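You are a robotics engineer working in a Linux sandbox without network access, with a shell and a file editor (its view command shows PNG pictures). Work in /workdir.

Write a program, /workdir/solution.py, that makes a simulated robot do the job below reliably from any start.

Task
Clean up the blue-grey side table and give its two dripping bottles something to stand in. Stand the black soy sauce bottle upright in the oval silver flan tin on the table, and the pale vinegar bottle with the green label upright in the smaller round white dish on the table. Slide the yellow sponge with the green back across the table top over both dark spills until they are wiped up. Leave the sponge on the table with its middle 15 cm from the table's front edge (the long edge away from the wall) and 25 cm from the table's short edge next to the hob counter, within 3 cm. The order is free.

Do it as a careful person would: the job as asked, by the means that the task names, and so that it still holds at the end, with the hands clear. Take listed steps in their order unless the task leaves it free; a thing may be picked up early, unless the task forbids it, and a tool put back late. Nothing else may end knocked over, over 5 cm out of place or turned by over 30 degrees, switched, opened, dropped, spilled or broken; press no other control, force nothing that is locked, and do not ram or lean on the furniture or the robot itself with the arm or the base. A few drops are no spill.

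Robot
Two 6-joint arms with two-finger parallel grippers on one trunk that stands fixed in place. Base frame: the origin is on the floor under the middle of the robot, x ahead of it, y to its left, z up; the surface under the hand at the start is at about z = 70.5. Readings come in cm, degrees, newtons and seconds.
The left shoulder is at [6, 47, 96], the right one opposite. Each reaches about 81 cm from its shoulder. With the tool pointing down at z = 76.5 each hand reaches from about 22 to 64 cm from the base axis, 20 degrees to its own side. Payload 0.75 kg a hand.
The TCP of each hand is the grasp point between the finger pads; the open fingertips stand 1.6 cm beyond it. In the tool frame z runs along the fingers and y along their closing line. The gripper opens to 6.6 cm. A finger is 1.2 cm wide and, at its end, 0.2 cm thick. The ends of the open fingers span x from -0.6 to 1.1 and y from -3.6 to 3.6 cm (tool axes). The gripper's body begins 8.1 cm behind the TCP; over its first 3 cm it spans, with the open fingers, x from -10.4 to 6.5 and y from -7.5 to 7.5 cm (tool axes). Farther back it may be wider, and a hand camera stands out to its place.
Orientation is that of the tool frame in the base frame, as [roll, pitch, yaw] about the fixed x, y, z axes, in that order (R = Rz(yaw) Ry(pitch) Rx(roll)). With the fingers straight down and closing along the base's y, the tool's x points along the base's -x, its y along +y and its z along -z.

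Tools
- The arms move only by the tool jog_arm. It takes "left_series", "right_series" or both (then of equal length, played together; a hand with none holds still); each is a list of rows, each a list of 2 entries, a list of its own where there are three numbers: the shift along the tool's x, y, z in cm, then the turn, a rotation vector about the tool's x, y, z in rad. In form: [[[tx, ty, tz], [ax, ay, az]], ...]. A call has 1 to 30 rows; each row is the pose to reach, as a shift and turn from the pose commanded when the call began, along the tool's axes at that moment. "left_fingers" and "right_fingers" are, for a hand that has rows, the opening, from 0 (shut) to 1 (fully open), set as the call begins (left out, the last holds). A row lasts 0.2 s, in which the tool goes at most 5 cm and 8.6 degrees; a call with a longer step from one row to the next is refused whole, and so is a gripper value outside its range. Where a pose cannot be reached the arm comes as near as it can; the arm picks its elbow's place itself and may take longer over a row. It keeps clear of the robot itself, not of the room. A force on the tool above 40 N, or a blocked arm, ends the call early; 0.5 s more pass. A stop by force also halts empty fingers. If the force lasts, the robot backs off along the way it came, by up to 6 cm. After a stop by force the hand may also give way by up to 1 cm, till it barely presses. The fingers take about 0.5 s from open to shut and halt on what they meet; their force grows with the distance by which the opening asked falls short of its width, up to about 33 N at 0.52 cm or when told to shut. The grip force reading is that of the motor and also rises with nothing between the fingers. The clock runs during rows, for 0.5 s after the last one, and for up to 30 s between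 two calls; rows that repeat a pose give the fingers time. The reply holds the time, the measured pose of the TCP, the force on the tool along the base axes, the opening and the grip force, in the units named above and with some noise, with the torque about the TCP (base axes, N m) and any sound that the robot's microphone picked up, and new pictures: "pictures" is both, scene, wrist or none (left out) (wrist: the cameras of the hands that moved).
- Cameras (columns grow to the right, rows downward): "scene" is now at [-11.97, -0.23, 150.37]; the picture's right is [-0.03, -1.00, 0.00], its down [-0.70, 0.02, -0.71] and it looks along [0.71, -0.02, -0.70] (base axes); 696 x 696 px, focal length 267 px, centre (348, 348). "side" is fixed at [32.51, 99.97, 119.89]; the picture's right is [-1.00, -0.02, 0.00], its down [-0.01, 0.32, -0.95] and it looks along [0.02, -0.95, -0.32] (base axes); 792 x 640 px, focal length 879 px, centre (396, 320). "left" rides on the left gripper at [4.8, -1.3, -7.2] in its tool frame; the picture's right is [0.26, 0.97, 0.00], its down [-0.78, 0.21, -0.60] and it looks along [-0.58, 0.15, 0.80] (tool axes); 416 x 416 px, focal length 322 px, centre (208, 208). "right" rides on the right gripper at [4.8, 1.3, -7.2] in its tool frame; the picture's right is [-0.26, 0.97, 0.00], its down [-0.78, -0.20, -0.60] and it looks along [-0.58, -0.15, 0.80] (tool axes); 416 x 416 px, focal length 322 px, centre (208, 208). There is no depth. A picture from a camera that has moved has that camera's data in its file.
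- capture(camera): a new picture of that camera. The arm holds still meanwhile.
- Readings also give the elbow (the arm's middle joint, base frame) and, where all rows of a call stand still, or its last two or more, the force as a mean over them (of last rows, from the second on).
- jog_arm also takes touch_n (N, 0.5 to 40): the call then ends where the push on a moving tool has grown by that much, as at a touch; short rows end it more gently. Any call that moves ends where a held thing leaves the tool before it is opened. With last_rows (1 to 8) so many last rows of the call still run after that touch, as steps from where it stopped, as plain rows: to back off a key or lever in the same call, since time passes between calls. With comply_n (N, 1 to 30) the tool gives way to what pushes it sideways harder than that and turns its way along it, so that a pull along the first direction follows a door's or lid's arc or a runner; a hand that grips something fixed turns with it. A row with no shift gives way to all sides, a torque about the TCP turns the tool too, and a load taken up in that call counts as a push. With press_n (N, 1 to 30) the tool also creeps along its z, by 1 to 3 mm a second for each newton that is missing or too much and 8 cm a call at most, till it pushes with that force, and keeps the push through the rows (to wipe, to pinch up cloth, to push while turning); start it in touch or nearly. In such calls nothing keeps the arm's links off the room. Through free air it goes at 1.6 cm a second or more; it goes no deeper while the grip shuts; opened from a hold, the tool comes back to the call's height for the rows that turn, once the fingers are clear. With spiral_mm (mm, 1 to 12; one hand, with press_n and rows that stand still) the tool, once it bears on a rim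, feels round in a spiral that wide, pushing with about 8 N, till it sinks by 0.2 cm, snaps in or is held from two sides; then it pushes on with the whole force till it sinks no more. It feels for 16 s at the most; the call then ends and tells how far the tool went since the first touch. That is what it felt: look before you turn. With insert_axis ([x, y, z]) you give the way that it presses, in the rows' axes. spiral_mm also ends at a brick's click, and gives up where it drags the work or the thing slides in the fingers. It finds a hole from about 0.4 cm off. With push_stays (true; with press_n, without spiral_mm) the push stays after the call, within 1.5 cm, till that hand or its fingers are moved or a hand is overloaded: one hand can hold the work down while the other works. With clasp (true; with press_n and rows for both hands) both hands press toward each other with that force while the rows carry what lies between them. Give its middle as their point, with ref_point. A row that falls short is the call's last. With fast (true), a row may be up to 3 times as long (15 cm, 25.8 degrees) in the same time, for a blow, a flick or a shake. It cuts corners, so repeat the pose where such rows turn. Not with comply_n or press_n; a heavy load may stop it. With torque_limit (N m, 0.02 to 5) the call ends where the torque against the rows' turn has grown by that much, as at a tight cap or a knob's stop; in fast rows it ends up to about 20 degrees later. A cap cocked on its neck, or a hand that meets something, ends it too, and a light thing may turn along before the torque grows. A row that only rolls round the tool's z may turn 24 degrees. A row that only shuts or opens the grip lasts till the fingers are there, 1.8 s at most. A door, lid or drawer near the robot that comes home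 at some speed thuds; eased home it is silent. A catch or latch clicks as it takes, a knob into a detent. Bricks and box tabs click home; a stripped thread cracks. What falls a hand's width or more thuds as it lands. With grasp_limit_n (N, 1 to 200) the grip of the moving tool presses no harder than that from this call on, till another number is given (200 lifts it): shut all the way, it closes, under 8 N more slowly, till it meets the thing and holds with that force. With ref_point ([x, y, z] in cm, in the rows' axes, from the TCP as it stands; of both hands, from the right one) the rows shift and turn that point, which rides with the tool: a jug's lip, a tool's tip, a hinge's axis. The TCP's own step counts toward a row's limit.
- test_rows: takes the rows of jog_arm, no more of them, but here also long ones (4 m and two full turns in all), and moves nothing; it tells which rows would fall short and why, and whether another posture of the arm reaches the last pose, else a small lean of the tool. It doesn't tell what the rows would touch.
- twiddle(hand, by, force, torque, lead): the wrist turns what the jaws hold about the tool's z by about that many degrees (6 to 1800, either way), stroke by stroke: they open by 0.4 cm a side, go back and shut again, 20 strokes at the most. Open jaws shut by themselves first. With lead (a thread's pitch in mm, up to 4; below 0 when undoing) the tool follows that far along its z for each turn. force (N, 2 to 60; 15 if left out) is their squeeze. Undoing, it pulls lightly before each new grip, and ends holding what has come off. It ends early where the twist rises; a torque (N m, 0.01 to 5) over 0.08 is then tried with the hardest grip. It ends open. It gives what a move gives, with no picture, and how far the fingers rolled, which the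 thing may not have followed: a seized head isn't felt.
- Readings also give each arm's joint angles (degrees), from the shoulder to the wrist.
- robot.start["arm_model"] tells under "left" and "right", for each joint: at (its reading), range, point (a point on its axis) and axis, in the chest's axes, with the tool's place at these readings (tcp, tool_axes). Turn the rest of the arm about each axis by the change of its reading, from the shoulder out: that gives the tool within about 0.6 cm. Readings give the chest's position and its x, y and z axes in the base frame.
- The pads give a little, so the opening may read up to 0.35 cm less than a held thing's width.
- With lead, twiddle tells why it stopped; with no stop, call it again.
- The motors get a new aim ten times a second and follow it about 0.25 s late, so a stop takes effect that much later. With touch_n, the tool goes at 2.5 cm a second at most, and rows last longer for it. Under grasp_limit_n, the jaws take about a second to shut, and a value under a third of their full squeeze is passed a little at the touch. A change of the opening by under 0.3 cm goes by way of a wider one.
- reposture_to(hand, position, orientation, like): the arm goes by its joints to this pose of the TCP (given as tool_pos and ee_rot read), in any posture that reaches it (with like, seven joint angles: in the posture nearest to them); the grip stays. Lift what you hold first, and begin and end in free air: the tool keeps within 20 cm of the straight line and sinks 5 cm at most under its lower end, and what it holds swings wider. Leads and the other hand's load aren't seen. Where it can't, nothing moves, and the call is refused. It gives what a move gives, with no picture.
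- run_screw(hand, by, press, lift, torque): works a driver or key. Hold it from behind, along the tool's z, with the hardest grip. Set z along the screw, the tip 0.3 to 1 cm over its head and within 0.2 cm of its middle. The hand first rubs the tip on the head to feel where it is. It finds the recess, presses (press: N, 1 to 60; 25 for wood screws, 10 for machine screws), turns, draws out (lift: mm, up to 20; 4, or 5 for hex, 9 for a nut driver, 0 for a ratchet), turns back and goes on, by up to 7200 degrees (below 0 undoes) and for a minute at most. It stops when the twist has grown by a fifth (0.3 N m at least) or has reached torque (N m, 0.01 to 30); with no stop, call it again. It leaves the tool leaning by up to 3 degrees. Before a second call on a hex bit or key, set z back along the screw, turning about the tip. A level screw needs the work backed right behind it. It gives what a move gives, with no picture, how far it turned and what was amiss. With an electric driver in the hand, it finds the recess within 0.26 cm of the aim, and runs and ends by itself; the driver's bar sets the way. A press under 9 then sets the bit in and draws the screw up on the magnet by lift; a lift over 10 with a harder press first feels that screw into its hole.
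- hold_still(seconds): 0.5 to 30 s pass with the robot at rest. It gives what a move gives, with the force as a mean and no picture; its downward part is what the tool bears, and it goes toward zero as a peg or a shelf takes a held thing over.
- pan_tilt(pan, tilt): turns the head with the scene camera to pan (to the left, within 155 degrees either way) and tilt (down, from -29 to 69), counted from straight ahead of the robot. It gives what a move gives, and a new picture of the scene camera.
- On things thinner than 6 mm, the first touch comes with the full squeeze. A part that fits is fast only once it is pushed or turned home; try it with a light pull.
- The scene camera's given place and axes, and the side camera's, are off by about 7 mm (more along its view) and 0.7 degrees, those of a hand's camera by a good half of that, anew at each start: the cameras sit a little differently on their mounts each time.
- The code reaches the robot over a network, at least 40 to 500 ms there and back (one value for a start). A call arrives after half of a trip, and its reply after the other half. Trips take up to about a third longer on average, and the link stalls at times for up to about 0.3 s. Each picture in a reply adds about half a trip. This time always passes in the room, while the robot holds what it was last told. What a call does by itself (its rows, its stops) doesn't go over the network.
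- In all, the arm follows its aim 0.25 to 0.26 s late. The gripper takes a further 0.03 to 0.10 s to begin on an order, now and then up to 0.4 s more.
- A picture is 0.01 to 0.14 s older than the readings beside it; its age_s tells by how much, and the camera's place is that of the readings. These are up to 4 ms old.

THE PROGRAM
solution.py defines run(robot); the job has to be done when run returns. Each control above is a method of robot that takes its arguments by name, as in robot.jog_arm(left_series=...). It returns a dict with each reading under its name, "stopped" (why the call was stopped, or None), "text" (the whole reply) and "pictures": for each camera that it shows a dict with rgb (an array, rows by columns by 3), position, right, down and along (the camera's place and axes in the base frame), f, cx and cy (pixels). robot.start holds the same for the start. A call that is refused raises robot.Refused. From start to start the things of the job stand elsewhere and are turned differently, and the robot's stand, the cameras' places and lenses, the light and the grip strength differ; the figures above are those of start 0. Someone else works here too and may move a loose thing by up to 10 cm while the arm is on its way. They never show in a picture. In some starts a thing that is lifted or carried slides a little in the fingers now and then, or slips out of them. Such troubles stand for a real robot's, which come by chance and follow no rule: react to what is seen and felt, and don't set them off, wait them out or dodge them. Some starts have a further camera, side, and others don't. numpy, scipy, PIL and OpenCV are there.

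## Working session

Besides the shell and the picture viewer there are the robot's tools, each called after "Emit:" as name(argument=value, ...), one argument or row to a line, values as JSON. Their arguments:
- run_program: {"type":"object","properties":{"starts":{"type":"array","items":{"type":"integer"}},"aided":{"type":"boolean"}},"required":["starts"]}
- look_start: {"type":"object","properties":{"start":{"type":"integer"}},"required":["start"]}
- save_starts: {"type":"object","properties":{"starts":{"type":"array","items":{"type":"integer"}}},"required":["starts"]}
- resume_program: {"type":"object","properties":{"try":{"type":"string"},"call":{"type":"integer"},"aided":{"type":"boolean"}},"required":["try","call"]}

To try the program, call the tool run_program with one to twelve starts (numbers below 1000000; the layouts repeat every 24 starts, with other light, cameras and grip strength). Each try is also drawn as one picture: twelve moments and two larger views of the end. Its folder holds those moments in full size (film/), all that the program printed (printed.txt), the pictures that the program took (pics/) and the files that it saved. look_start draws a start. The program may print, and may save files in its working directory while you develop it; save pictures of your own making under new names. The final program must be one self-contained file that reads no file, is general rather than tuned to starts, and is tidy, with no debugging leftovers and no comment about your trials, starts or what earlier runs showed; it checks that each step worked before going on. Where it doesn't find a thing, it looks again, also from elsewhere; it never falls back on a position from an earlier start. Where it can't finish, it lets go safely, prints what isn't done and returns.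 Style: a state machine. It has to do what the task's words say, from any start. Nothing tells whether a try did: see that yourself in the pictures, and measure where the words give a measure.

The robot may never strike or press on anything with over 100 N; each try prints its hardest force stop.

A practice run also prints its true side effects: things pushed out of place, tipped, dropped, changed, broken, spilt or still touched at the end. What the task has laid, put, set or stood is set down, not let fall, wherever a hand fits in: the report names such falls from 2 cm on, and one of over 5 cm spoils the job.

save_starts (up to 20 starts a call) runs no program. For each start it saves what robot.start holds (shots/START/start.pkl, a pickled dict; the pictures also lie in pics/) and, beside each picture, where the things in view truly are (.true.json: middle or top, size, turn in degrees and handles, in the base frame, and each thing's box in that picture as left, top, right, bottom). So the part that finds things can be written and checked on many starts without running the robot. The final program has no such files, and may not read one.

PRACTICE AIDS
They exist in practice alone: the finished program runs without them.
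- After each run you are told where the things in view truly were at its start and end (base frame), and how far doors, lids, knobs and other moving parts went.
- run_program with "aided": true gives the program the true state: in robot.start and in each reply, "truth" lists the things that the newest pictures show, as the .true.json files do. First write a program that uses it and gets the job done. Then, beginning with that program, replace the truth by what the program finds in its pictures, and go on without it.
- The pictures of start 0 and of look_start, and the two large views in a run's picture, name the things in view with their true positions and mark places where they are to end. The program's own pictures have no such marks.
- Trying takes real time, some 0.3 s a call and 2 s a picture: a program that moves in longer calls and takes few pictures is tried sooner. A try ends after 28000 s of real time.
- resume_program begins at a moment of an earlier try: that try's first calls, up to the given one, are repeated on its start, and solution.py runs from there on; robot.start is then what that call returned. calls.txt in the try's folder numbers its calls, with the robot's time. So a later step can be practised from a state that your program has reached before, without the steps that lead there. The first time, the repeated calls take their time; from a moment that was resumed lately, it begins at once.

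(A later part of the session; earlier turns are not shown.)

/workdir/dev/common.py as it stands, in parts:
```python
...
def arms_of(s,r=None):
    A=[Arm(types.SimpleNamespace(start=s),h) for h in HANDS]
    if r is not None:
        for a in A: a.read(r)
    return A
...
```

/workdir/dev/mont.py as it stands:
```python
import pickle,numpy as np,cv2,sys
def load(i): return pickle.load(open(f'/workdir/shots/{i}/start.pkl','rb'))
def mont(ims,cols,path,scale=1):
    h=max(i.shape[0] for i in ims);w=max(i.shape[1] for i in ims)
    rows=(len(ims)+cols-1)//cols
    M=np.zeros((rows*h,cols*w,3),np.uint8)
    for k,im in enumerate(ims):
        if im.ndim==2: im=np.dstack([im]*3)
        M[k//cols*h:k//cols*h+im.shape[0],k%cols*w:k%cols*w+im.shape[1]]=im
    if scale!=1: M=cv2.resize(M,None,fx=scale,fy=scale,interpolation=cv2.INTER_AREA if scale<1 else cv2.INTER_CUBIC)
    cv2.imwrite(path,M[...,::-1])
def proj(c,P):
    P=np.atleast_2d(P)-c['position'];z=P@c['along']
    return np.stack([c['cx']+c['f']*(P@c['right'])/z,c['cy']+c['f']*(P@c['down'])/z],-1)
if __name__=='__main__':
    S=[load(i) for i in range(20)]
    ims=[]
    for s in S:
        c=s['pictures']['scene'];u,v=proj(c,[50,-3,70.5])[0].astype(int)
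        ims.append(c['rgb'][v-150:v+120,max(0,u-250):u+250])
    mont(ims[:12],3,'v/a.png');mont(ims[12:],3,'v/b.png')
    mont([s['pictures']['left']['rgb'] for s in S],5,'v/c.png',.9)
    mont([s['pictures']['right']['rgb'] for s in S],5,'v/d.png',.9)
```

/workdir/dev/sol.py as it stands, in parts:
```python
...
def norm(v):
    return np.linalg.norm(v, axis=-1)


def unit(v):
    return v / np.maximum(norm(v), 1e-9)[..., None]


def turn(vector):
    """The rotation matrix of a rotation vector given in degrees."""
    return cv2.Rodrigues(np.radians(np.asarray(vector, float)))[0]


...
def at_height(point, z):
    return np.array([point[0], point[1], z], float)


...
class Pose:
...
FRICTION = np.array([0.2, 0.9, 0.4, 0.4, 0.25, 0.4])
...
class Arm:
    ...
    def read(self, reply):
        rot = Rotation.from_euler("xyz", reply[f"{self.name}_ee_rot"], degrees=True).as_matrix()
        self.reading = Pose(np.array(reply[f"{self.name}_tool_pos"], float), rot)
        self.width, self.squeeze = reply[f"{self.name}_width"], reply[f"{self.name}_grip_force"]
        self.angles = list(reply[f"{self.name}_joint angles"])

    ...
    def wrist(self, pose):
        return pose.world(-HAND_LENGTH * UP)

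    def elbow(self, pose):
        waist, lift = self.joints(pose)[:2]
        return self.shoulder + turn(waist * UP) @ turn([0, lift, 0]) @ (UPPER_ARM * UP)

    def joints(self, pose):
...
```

View /workdir/v/a.png

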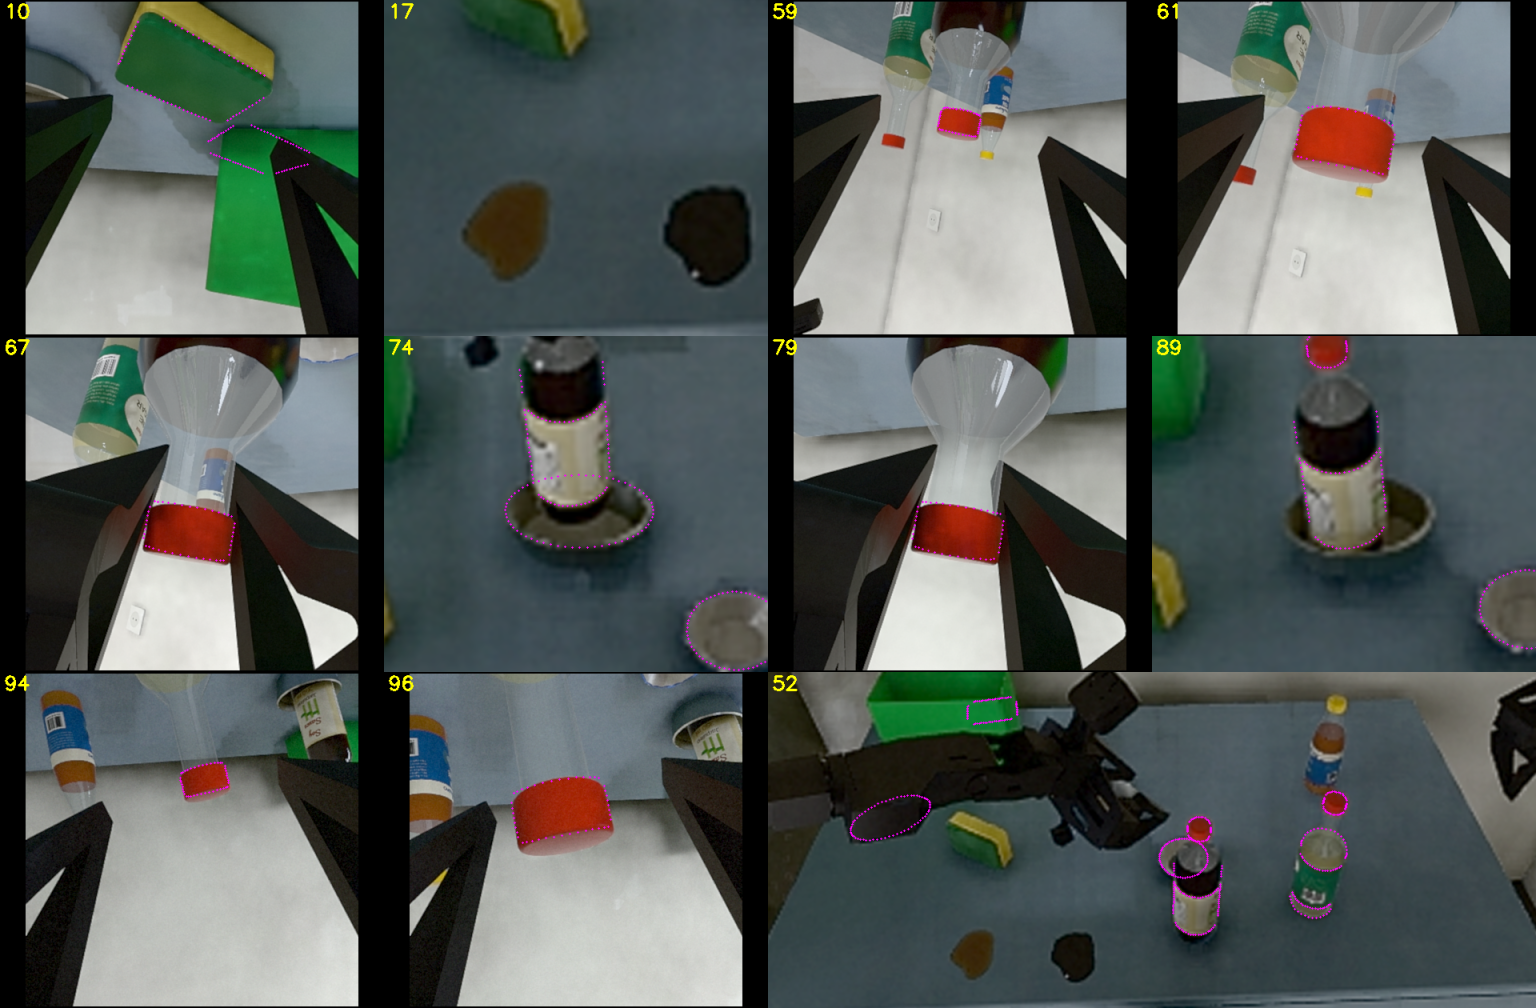

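```bash
cd /workdir/dev; cat > jfit.py <<'EOF'
from common import *
import matplotlib; matplotlib.use('Agg'); import matplotlib.pyplot as plt
EOF
python jfit.py 2>&1 | tail -1; cat > jfit.py <<'EOF'
from common import *
def data(run):
    L=pickle.load(open(run+'/log.pkl','rb'));A={a.name:a for a in arms_of(L[0][2])};cmd={};D=[]
    for i,(n,k,r) in enumerate(L):
        if n=='reposture_to':
            h=k['hand'];cmd[h]=Pose(np.array(k['position']),Rotation.from_euler('xyz',k['orientation'],degrees=True).as_matrix());A[h].read(r)
        if n!='jog_arm': continue
        h='left' if 'left_series' in k else 'right';a=A[h];j0=a.joints(a.reading);a.read(r)
        if r['stopped'] or 'out of reach' in r['text']: cmd.pop(h,None)
        if h not in cmd: continue
        P=[cmd[h]]+[cmd[h]@Pose(np.array(t),turn(np.degrees(w))) for t,w in k[h+'_series']];cmd[h]=P[-1]
        J=np.array([a.joints(p) for p in P]);j=a.joints(a.reading);s=np.zeros(6)
        for d in np.diff(J,axis=0): s=np.clip(s+d/FRICTION/1.3,-1,1)
        s*=(np.abs(j-j0)>.3)
        out=unit(at_height(a.wrist(a.reading)-a.shoulder,0));e,w,t=[(p-a.shoulder)@out/100 for p in(a.elbow(a.reading),a.wrist(a.reading),a.reading.pos)]
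        load=4.5*(a.squeeze>20);free=a.reading.pos[2]>(92.3 if load else 76) and h+'_fingers' not in k
        if free and norm(P[-1].pos-P[-2].pos)<1e-6: D.append((i,h,j-J[-1],s,e,w,t,load,norm(a.wrist(a.reading)-a.shoulder),norm(np.array(r[h+'_force']))))
    return D
if __name__=='__main__':
  for run in sorted(glob.glob('../runs/'+sys.argv[1]+'*')):
    D=data(run);print(run,len(D))
    for q in(0,1,2,4):
        X=[];y=[];I=[]
        for i,h,d,s,e,w,t,load,*_ in D:
            if abs(s[q])<.99: continue
            arm=[0,(e+w+t)/3,(w+t)/2-e,0,t-w][q];lev=[0,t,t-e,0,t-w][q]*load
            X.append([h=='left',h=='right',arm,lev,-s[q],-s[q]*arm,-s[q]*lev]);y.append(d[q]);I.append(i)
        X=np.array(X,float);y=np.array(y);c=np.linalg.lstsq(X,y,rcond=1e-4)[0];print(q,len(y),c,'rms %.2f'%np.std(y-X@c),[(I[k],round(float((y-X@c)[k]),2)) for k in np.argsort(-abs(y-X@c))[:3]])
        if q==1 and len(sys.argv)>2:
            for k in np.lexsort((X[:,2],X[:,3]>0,X[:,4])): print('     ',I[k],int(X[k,0]),X[k,2:5],round(y[k],2))
EOF
python jfit.py 005; python jfit.py 005_start3 v | sed -n '4,62p' | paste - - -
```

```text
ModuleNotFoundError: No module named 'matplotlib'
../runs/005_start0 46
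0 27 [-0.02 -0.25  0.    0.    0.22  0.    0.  ] rms 0.14 [(42, -0.35), (64, 0.31), (62, -0.21)]
1 31 [0.33 0.86 2.42 0.39 0.14 2.32 0.03] rms 0.27 [(51, -0.85), (53, -0.59), (91, 0.4)]
2 39 [-0.26 -0.07  1.94 -0.18  0.36  0.07  0.01] rms 0.26 [(75, 0.55), (23, -0.53), (80, 0.52)]
4 37 [ 0.15 -0.26 -2.87  1.51  0.34 -1.78  0.18] rms 0.25 [(23, 0.6), (104, 0.5), (39, -0.5)]
../runs/005_start3 51
0 33 [0.02 0.04 0.   0.   0.1  0.   0.  ] rms 0.16 [(42, -0.35), (15, -0.33), (45, -0.25)]
1 34 [0.27 0.4  2.75 0.35 0.5  1.8  0.12] rms 0.15 [(117, 0.37), (22, -0.27), (18, -0.27)]
2 42 [ 0.   -0.03  1.28  0.19  0.15  0.99 -0.04] rms 0.20 [(75, 0.55), (63, -0.44), (78, -0.38)]
4 38 [-0.21 -0.28  1.95  0.34 -0.04  1.43  0.12] rms 0.20 [(97, -0.59), (12, 0.57), (117, -0.28)]
      90 0 [ 0.16  0.   -1.  ] 0.24	      92 0 [ 0.17  0.   -1.  ] 0.01	      47 1 [ 0.25  0.   -1.  ] 0.02
      25 1 [ 0.25  0.   -1.  ] 0.12	      34 1 [ 0.25  0.   -1.  ] -0.18	      45 1 [ 0.26  0.   -1.  ] 0.1
      23 1 [ 0.26  0.   -1.  ] -0.06	      29 0 [ 0.26  0.   -1.  ] 0.05	      40 0 [ 0.26  0.   -1.  ] -0.06
      18 0 [ 0.26  0.   -1.  ] -0.12	      95 0 [ 0.27  0.   -1.  ] 0.42	      97 0 [ 0.27  0.   -1.  ] 0.32
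      6 1 [ 0.34  0.   -1.  ] 0.09	      51 1 [ 0.34  0.   -1.  ] 0.05	      55 1 [ 0.34  0.   -1.  ] 0.17
      57 1 [ 0.35  0.   -1.  ] 0.08	      8 1 [ 0.37  0.   -1.  ] -0.03	      12 1 [ 0.42  0.   -1.  ] 0.09
      60 1 [ 0.45  0.   -1.  ] 0.4	      103 0 [ 0.43  2.7  -1.  ] 0.99	      109 0 [ 0.43  2.71 -1.  ] 1.02
      72 1 [ 0.49  3.02 -1.  ] 0.75	      49 1 [0.15 0.   1.  ] 1.57	      15 1 [0.15 0.   1.  ] 1.32
      27 1 [0.15 0.   1.  ] 1.47	      38 1 [0.15 0.   1.  ] 1.62	      44 0 [0.16 0.   1.  ] 1.41
      22 0 [0.16 0.   1.  ] 1.37	      33 0 [0.16 0.   1.  ] 1.72	      117 0 [0.18 0.   1.  ] 2.12
      14 1 [0.28 0.   1.  ] 2.0	      63 1 [0.44 0.   1.  ] 2.74	      100 0 [0.27 1.93 1.  ] 2.91
      68 1 [0.44 2.79 1.  ] 4.16	2 42 [ 0.   -0.03  1.28  0.19  0.15  0.99 -0.04] rms 0.20 [(75, 0.55), (63, -0.44), (78, -0.38)]	4 38 [-0.21 -0.28  1.95  0.34 -0.04  1.43  0.12] rms 0.20 [(97, -0.59), (12, 0.57), (117, -0.28)]
```

```bash
cd /workdir; ls; ls parts dev runs; wc -l parts/*; cat parts/00_head.py parts/10_view.py
```

```text
dev
parts
pics
runs
shots
solution.py
start0
v
dev:
build.sh
common.py
dbg.py
ed.py
exp2.py
exp3.py
exp_base.py
jfit.py
kin0.py
mock.py
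mont.py
ov.py
sol.py
spy.py
t1.py
t10.py
t11.py
t12.py
t13.py
t14.py
t15.py
t16.py
t17.py
t18.py
t19.py
t2.py
t20.py
t21.py
t22.py
t23.py
t3.py
t4.py
t5.py
t6.py
t7.py
t8.py
t9.py
tr.py
tv.pkl
v1.py

parts:
00_head.py
10_view.py
20_outlines.py
30_table.py
40_arm.py
50_hand.py
60_plan.py
70_job.py

runs:
002_start0
003_start12
004_start12
005_start0
005_start3
  117 parts/00_head.py
  198 parts/10_view.py
   78 parts/20_outlines.py
  332 parts/30_table.py
  235 parts/40_arm.py
   66 parts/50_hand.py
  221 parts/60_plan.py
  318 parts/70_job.py
 1565 total
"""Stand two bottles in their vessels, wipe up the spills and leave the sponge at its mark.

The scene camera finds everything on the table and guides a bottle's foot into its vessel;
the hand cameras guide the grasps. Lengths are in cm and angles in degrees, in the base frame.
"""
from collections import Counter, namedtuple
from copy import copy
from dataclasses import dataclass, field
from enum import Enum, auto
from functools import lru_cache, partial
from itertools import product

import cv2
import numpy as np
from scipy.spatial.transform import Rotation

TABLE_Z = 70.5
TABLE_DEPTH, TABLE_LENGTH, TABLE_BEVEL = 62.0, 110.0, 0.5
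MARK_FROM_FRONT, MARK_FROM_HOB_SIDE = 15.0, 25.0
MARK = np.array([MARK_FROM_FRONT - TABLE_DEPTH / 2, TABLE_LENGTH / 2 - MARK_FROM_HOB_SIDE, 0])
DECK_FRONT, DECK_TOP = 18.5, 83.0

BOTTLE_RADIUS, BOTTLE_HEIGHT = 3.1, 22.0
CAP_RADIUS, CAP_HEIGHT, CAP_AREA = 1.4, 1.35, 5.5
CAP_LEVEL = BOTTLE_HEIGHT - CAP_HEIGHT / 2
LABEL_LOW, LABEL_HIGH = 2.6, 11.5
SPONGE_LENGTH, SPONGE_WIDTH, SPONGE_HEIGHT = 9.3, 6.3, 3.2
SPONGE_PAD_LEVEL = 2.5
SPARE_BOTTLE_RADIUS, SPARE_BOTTLE_HEIGHT = 2.8, 19.0
CADDY_DEPTH, CADDY_LENGTH, CADDY_HEIGHT = 10.0, 22.0, 17.0

Vessel = namedtuple("Vessel", "half_length half_width height seat")
VESSELS = {"tin": Vessel(6.15, 4.08, 3.55, 0.4), "dish": Vessel(3.7, 3.7, 2.3, 1.0)}
VESSEL_OF = {"soy": "tin", "vinegar": "dish"}
HANDS = ("left", "right")
UP = np.array([0.0, 0.0, 1.0])


# ---------------------------------------------------------------- geometry

def norm(v):
    return np.linalg.norm(v, axis=-1)


def unit(v):
    return v / np.maximum(norm(v), 1e-9)[..., None]


def turn(vector):
    """The rotation matrix of a rotation vector given in degrees."""
    return cv2.Rodrigues(np.radians(np.asarray(vector, float)))[0]


def turn_vector(rot):
    return Rotation.from_matrix(rot).as_rotvec(degrees=True)


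def heading(v):
    return float(np.degrees(np.arctan2(v[1], v[0])))


def lean_of(axis):
    return float(np.degrees(np.arccos(np.clip(axis[2], -1, 1))))


def tilted_to(axis):
    """The least rotation that takes the vertical to an axis."""
    return turn(lean_of(axis) * unit(np.cross(UP, axis)))


def corner_angle(a, b, opposite):
    return float(np.degrees(np.arccos((a * a + b * b - opposite * opposite) / (2 * a * b))))


def wrap(angle, period=360.0):
    return (angle + period / 2) % period - period / 2


def at_height(point, z):
    return np.array([point[0], point[1], z], float)


def ellipse(a, b, z, count=48, middle=0.0, half_arc=180.0):
    t = np.radians(middle + half_arc * np.linspace(-1, 1, count, endpoint=half_arc < 180))
    return np.stack([a * np.cos(t), b * np.sin(t), np.full(count, float(z))], 1)


def box(half_x, half_y, levels):
    signs = ((1, 1), (1, -1), (-1, -1), (-1, 1))
    return np.array([[i * half_x, j * half_y, z] for z in levels for i, j in signs], float)


@dataclass
class Pose:
    pos: np.ndarray
    rot: np.ndarray = field(default_factory=lambda: np.eye(3))

    def world(self, points):
        return self.pos + np.asarray(points, float) @ self.rot.T

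    def local(self, points):
        return (np.asarray(points, float) - self.pos) @ self.rot

    def shifted(self, shift):
        return Pose(self.pos + shift, self.rot)

    def inverse(self):
        return Pose(-self.pos @ self.rot, self.rot.T)

    def __matmul__(self, other):
        return Pose(self.world(other.pos), self.rot @ other.rot)

    @property
    def yaw(self):
        return heading(self.rot[:, 0])


# ---------------------------------------------------------------- pictures and outline fitting

TONES = {
    "light": (1 / 3, 1 / 3, 1 / 3),
    "dark": (-1 / 3, -1 / 3, -1 / 3),
    "warm": (1, 0, -1),
    "cool": (-1, 0, 1),
    "red": (1, -1, 0),
    "green": (-1, 1, 0),
    "dark green": (-1, 0.3, 0),
    "yellow": (1, 0, -0.6),
}

# A curve on a thing across which a tone rises by at least `contrast` toward the point(s) `inner`.
Edge = namedtuple("Edge", "tone contrast points inner")
# `seen` is the share of the outline that is in view, `support` the share of that which fits.
Fit = namedtuple("Fit", "pose seen support")


def sample(image, pixels, mode=cv2.INTER_LINEAR):
    grid = np.asarray(pixels, np.float32).reshape(len(pixels), -1, 2)
    values = cv2.remap(image, grid[..., 0], grid[..., 1], mode, borderMode=cv2.BORDER_REPLICATE)
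    return values.reshape(np.shape(pixels)[:-1] + image.shape[2:])


def grow(mask, pixels):
    kernel = cv2.getStructuringElement(cv2.MORPH_ELLIPSE, (2 * pixels + 1, 2 * pixels + 1))
    return cv2.dilate(mask.astype(np.uint8), kernel) > 0


def blobs(mask, least):
    """The pixels (column, row) of each connected patch, the largest first."""
    count, labels, stats, _ = cv2.connectedComponentsWithStats(mask.astype(np.uint8), connectivity=4)
    areas = stats[:, cv2.CC_STAT_AREA]
    order = sorted((i for i in range(1, count) if areas[i] >= least), key=lambda i: -areas[i])
    return [np.argwhere(labels == i)[:, ::-1] for i in order]


class View:
    """A picture with its camera; its colours are scaled so that the table top is (1, 1, 1)."""

    def __init__(self, picture, camera=None, white=None):
        self.camera = camera or self.given_camera(picture)
        self.focal = picture["f"]
        self.centre = np.array([picture["cx"], picture["cy"]]) - 0.5
        raw = cv2.GaussianBlur(np.asarray(picture["rgb"], np.float32), (0, 0), 0.6)
        self.shape = raw.shape[:2]
        self.white = self.table_colour(raw) if white is None else white
        self.rgb = raw / np.float32(self.white)
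        self.tones = {name: self.rgb @ np.float32(mix) for name, mix in TONES.items()}

    @staticmethod
    def given_camera(picture):
        axes = np.array([picture["right"], picture["down"], picture["along"]], float).T
        return Pose(np.array(picture["position"], float), Rotation.from_matrix(axes).as_matrix())

    def table_colour(self, raw):
        grid = np.array([[x, y, TABLE_Z] for x in range(32, 78, 2) for y in range(-40, 41, 2)])
        pixels = self.project(grid)
        pixels = pixels[self.inside(pixels)]
        colours = sample(raw, pixels) if len(pixels) > 20 else raw[::8, ::8].reshape(-1, 3)
        lit = colours[:, 2] >= 0.6 * np.percentile(colours[:, 2], 75)
        return np.maximum(np.median(colours[lit], 0), 5)

    def project(self, points):
        p = self.camera.local(points)
        return self.centre + self.focal * p[..., :2] / np.maximum(p[..., 2:], 1e-3)

    def rays(self, pixels):
        flat = (np.asarray(pixels) - self.centre) / self.focal
        return np.concatenate([flat, np.ones_like(flat[..., :1])], -1) @ self.camera.rot.T

    def on_level(self, pixels, z):
        rays = self.rays(pixels)
        return self.camera.pos + rays * (z - self.camera.pos[2]) / np.minimum(rays[..., 2:], -1e-3)

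    def scale(self, point):
        """Pixels per cm at a point."""
        return self.focal / max(self.camera.local(point)[2], 1.0)

    def inside(self, pixels, border=3):
        return np.all((pixels >= border) & (pixels <= np.array(self.shape[::-1]) - 1 - border), -1)

    def cover(self, *bodies):
        """The mask of the pixels that convex bodies, each given by its points, cover."""
        mask = np.zeros(self.shape, np.uint8)
        for points in bodies:
            points = points[self.camera.local(points)[:, 2] > 1]
            if len(points) > 2:
                hull = cv2.convexHull(np.int32(np.round(self.project(points) * 8)))
                cv2.fillConvexPoly(mask, hull, 1, shift=3)
        return mask > 0

    def cover_balls(self, centres, radii):
        mask = np.zeros(self.shape, np.uint8)
        for centre, radius in zip(centres, radii):
            if self.camera.local(centre)[2] > radius + 5:
                column, row = np.round(self.project(centre))
                cv2.circle(mask, (int(column), int(row)), int(radius * self.scale(centre) + 2), 1, -1)
        return mask > 0

    def colour(self, name):
        r, g, b = np.moveaxis(self.rgb, -1, 0)
        if name == "red":
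            return (r > 3.3 * g) & (r > 3.3 * b) & (r > 0.45)
        if name == "green":
            return (g > 1.7 * r) & (g > 1.3 * b) & (g > 0.3)
        if name == "yellow":
            return (g > 2.3 * b) & (r > g) & (r < 2 * g) & (g > 0.55)
        if name == "beige":
            return (r > 1.05 * b) & (r < 2.3 * b) & (g < 1.05 * r)
        if name == "black":
            return np.maximum(np.maximum(r / 1.35, g), b) < 0.55
        raise ValueError(name)


def freedom(shift, tilt=(0, 0, 0), pivot=(0, 0, 0)):
    """The ways in which a pose may shift, or turn about a point `pivot` away, each at its likely size."""
    moves = np.diag(np.concatenate([shift, tilt]).astype(float))
    moves[:, :3] += np.cross(pivot, np.radians(moves[:, 3:]))
    return moves[moves.any(1)]


def trace(view, outline, pose, hidden):
    """Per edge: the edge, its visible points, their pixels and inward normals; and the share seen."""
    traced, total = [], 0
    for edge in outline(pose.local(view.camera.pos)):
        pixels = view.project(pose.world(edge.points))
        normals = unit(np.gradient(pixels, axis=0)[:, ::-1] * [1, -1])
        normals *= np.sign(np.sum(normals * (view.project(pose.world(edge.inner)) - pixels), 1))[:, None]
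        keep = view.inside(pixels)
        if hidden is not None:
            keep &= sample(hidden.view(np.uint8), pixels, cv2.INTER_NEAREST) == 0
        total += len(keep)
        if keep.any():
            traced.append((edge, edge.points[keep], pixels[keep], normals[keep]))
    return traced, sum(len(t[1]) for t in traced) / max(total, 1)


def rise(view, edge, pixels, normals):
    """How much the edge's tone rises across these pixels, in units of its least contrast."""
    tone, step = view.tones[edge.tone], normals[:, None]
    ahead, behind = (sample(tone, pixels + s * step, cv2.INTER_CUBIC) for s in (1, -1))
    return (ahead - behind) / edge.contrast


def best_shift(view, traced, reach):
    steps = np.arange(-np.ceil(reach), np.ceil(reach) + 1)
    shifts = np.stack(np.meshgrid(steps, steps), -1).reshape(-1, 2)
    score = sum(np.tanh(np.maximum(rise(view, edge, pixels[:, None] + shifts, normals), 0) / 3).sum(0)
                for edge, _, pixels, normals in traced)
    return shifts[np.argmax(score * (1 - 0.1 * (norm(shifts) / reach) ** 2))]


def match_edges(view, traced, shift, reach):
    """The outline's points for which an edge lies near, with that edge's pixel and normal."""
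    steps = np.arange(-reach, reach + 0.1, 0.25)
    matches = []
    for edge, points, pixels, normals in traced:
        strength = rise(view, edge, (pixels + shift)[:, None] + steps[:, None] * normals[:, None], normals)
        peak = np.argmax(strength * (1 - 0.3 * (steps / reach) ** 2), 1)
        top = strength[np.arange(len(peak)), peak]
        weight = np.maximum(strength - 0.6 * top[:, None], 0) * (np.abs(steps - steps[peak, None]) < 1.6)
        offset = weight @ steps / np.maximum(weight.sum(1), 1e-9)
        found = top > 1
        matches.append((points[found], (pixels + shift + offset[:, None] * normals)[found], normals[found]))
    return [np.concatenate(part) for part in zip(*matches)]


def fit_outline(view, outline, pose, moves, search=0, reaches=(3, 2, 2), hidden=None, slack=1.0):
    """Move a pose, within `moves`, until its outline lies on the picture's edges."""
    used, seen, support = np.zeros(len(moves)), 0.0, 0.0
    for reach in reaches:
        traced, seen = trace(view, outline, pose, hidden)
        if not traced:
            return Fit(pose, 0.0, 0.0)
        shift, search = best_shift(view, traced, search) if search else 0, 0
        points, targets, normals = match_edges(view, traced, shift, reach)
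        if len(points) < 5:
            return Fit(pose, seen, 0.0)
        for tolerance in (50.0, reach, reach / 2, slack / 2):
            world = pose.world(points)
            pixels = view.project(world)
            miss = np.sum(normals * (targets - pixels), 1)
            flow = moves[:, None, :3] + np.cross(np.radians(moves[:, None, 3:]), world - pose.pos)
            slope = np.sum(normals * (view.project(world + 1e-3 * flow) - pixels), -1) / 1e-3
            weighted = slope / (1 + (miss / tolerance) ** 2) / slack ** 2
            step = np.linalg.solve(weighted @ slope.T + np.eye(len(moves)), weighted @ miss - used)
            used += step
            pose = Pose(pose.pos + step @ moves[:, :3], turn(step @ moves[:, 3:]) @ pose.rot)
        support = np.sum(np.abs(miss) < slack) / sum(len(t[1]) for t in traced)
    return Fit(pose, seen, float(support))


def best_fit(fits):
    return max(fits, key=lambda fit: fit.seen * (fit.support - 0.4), default=Fit(None, 0.0, 0.0))
```

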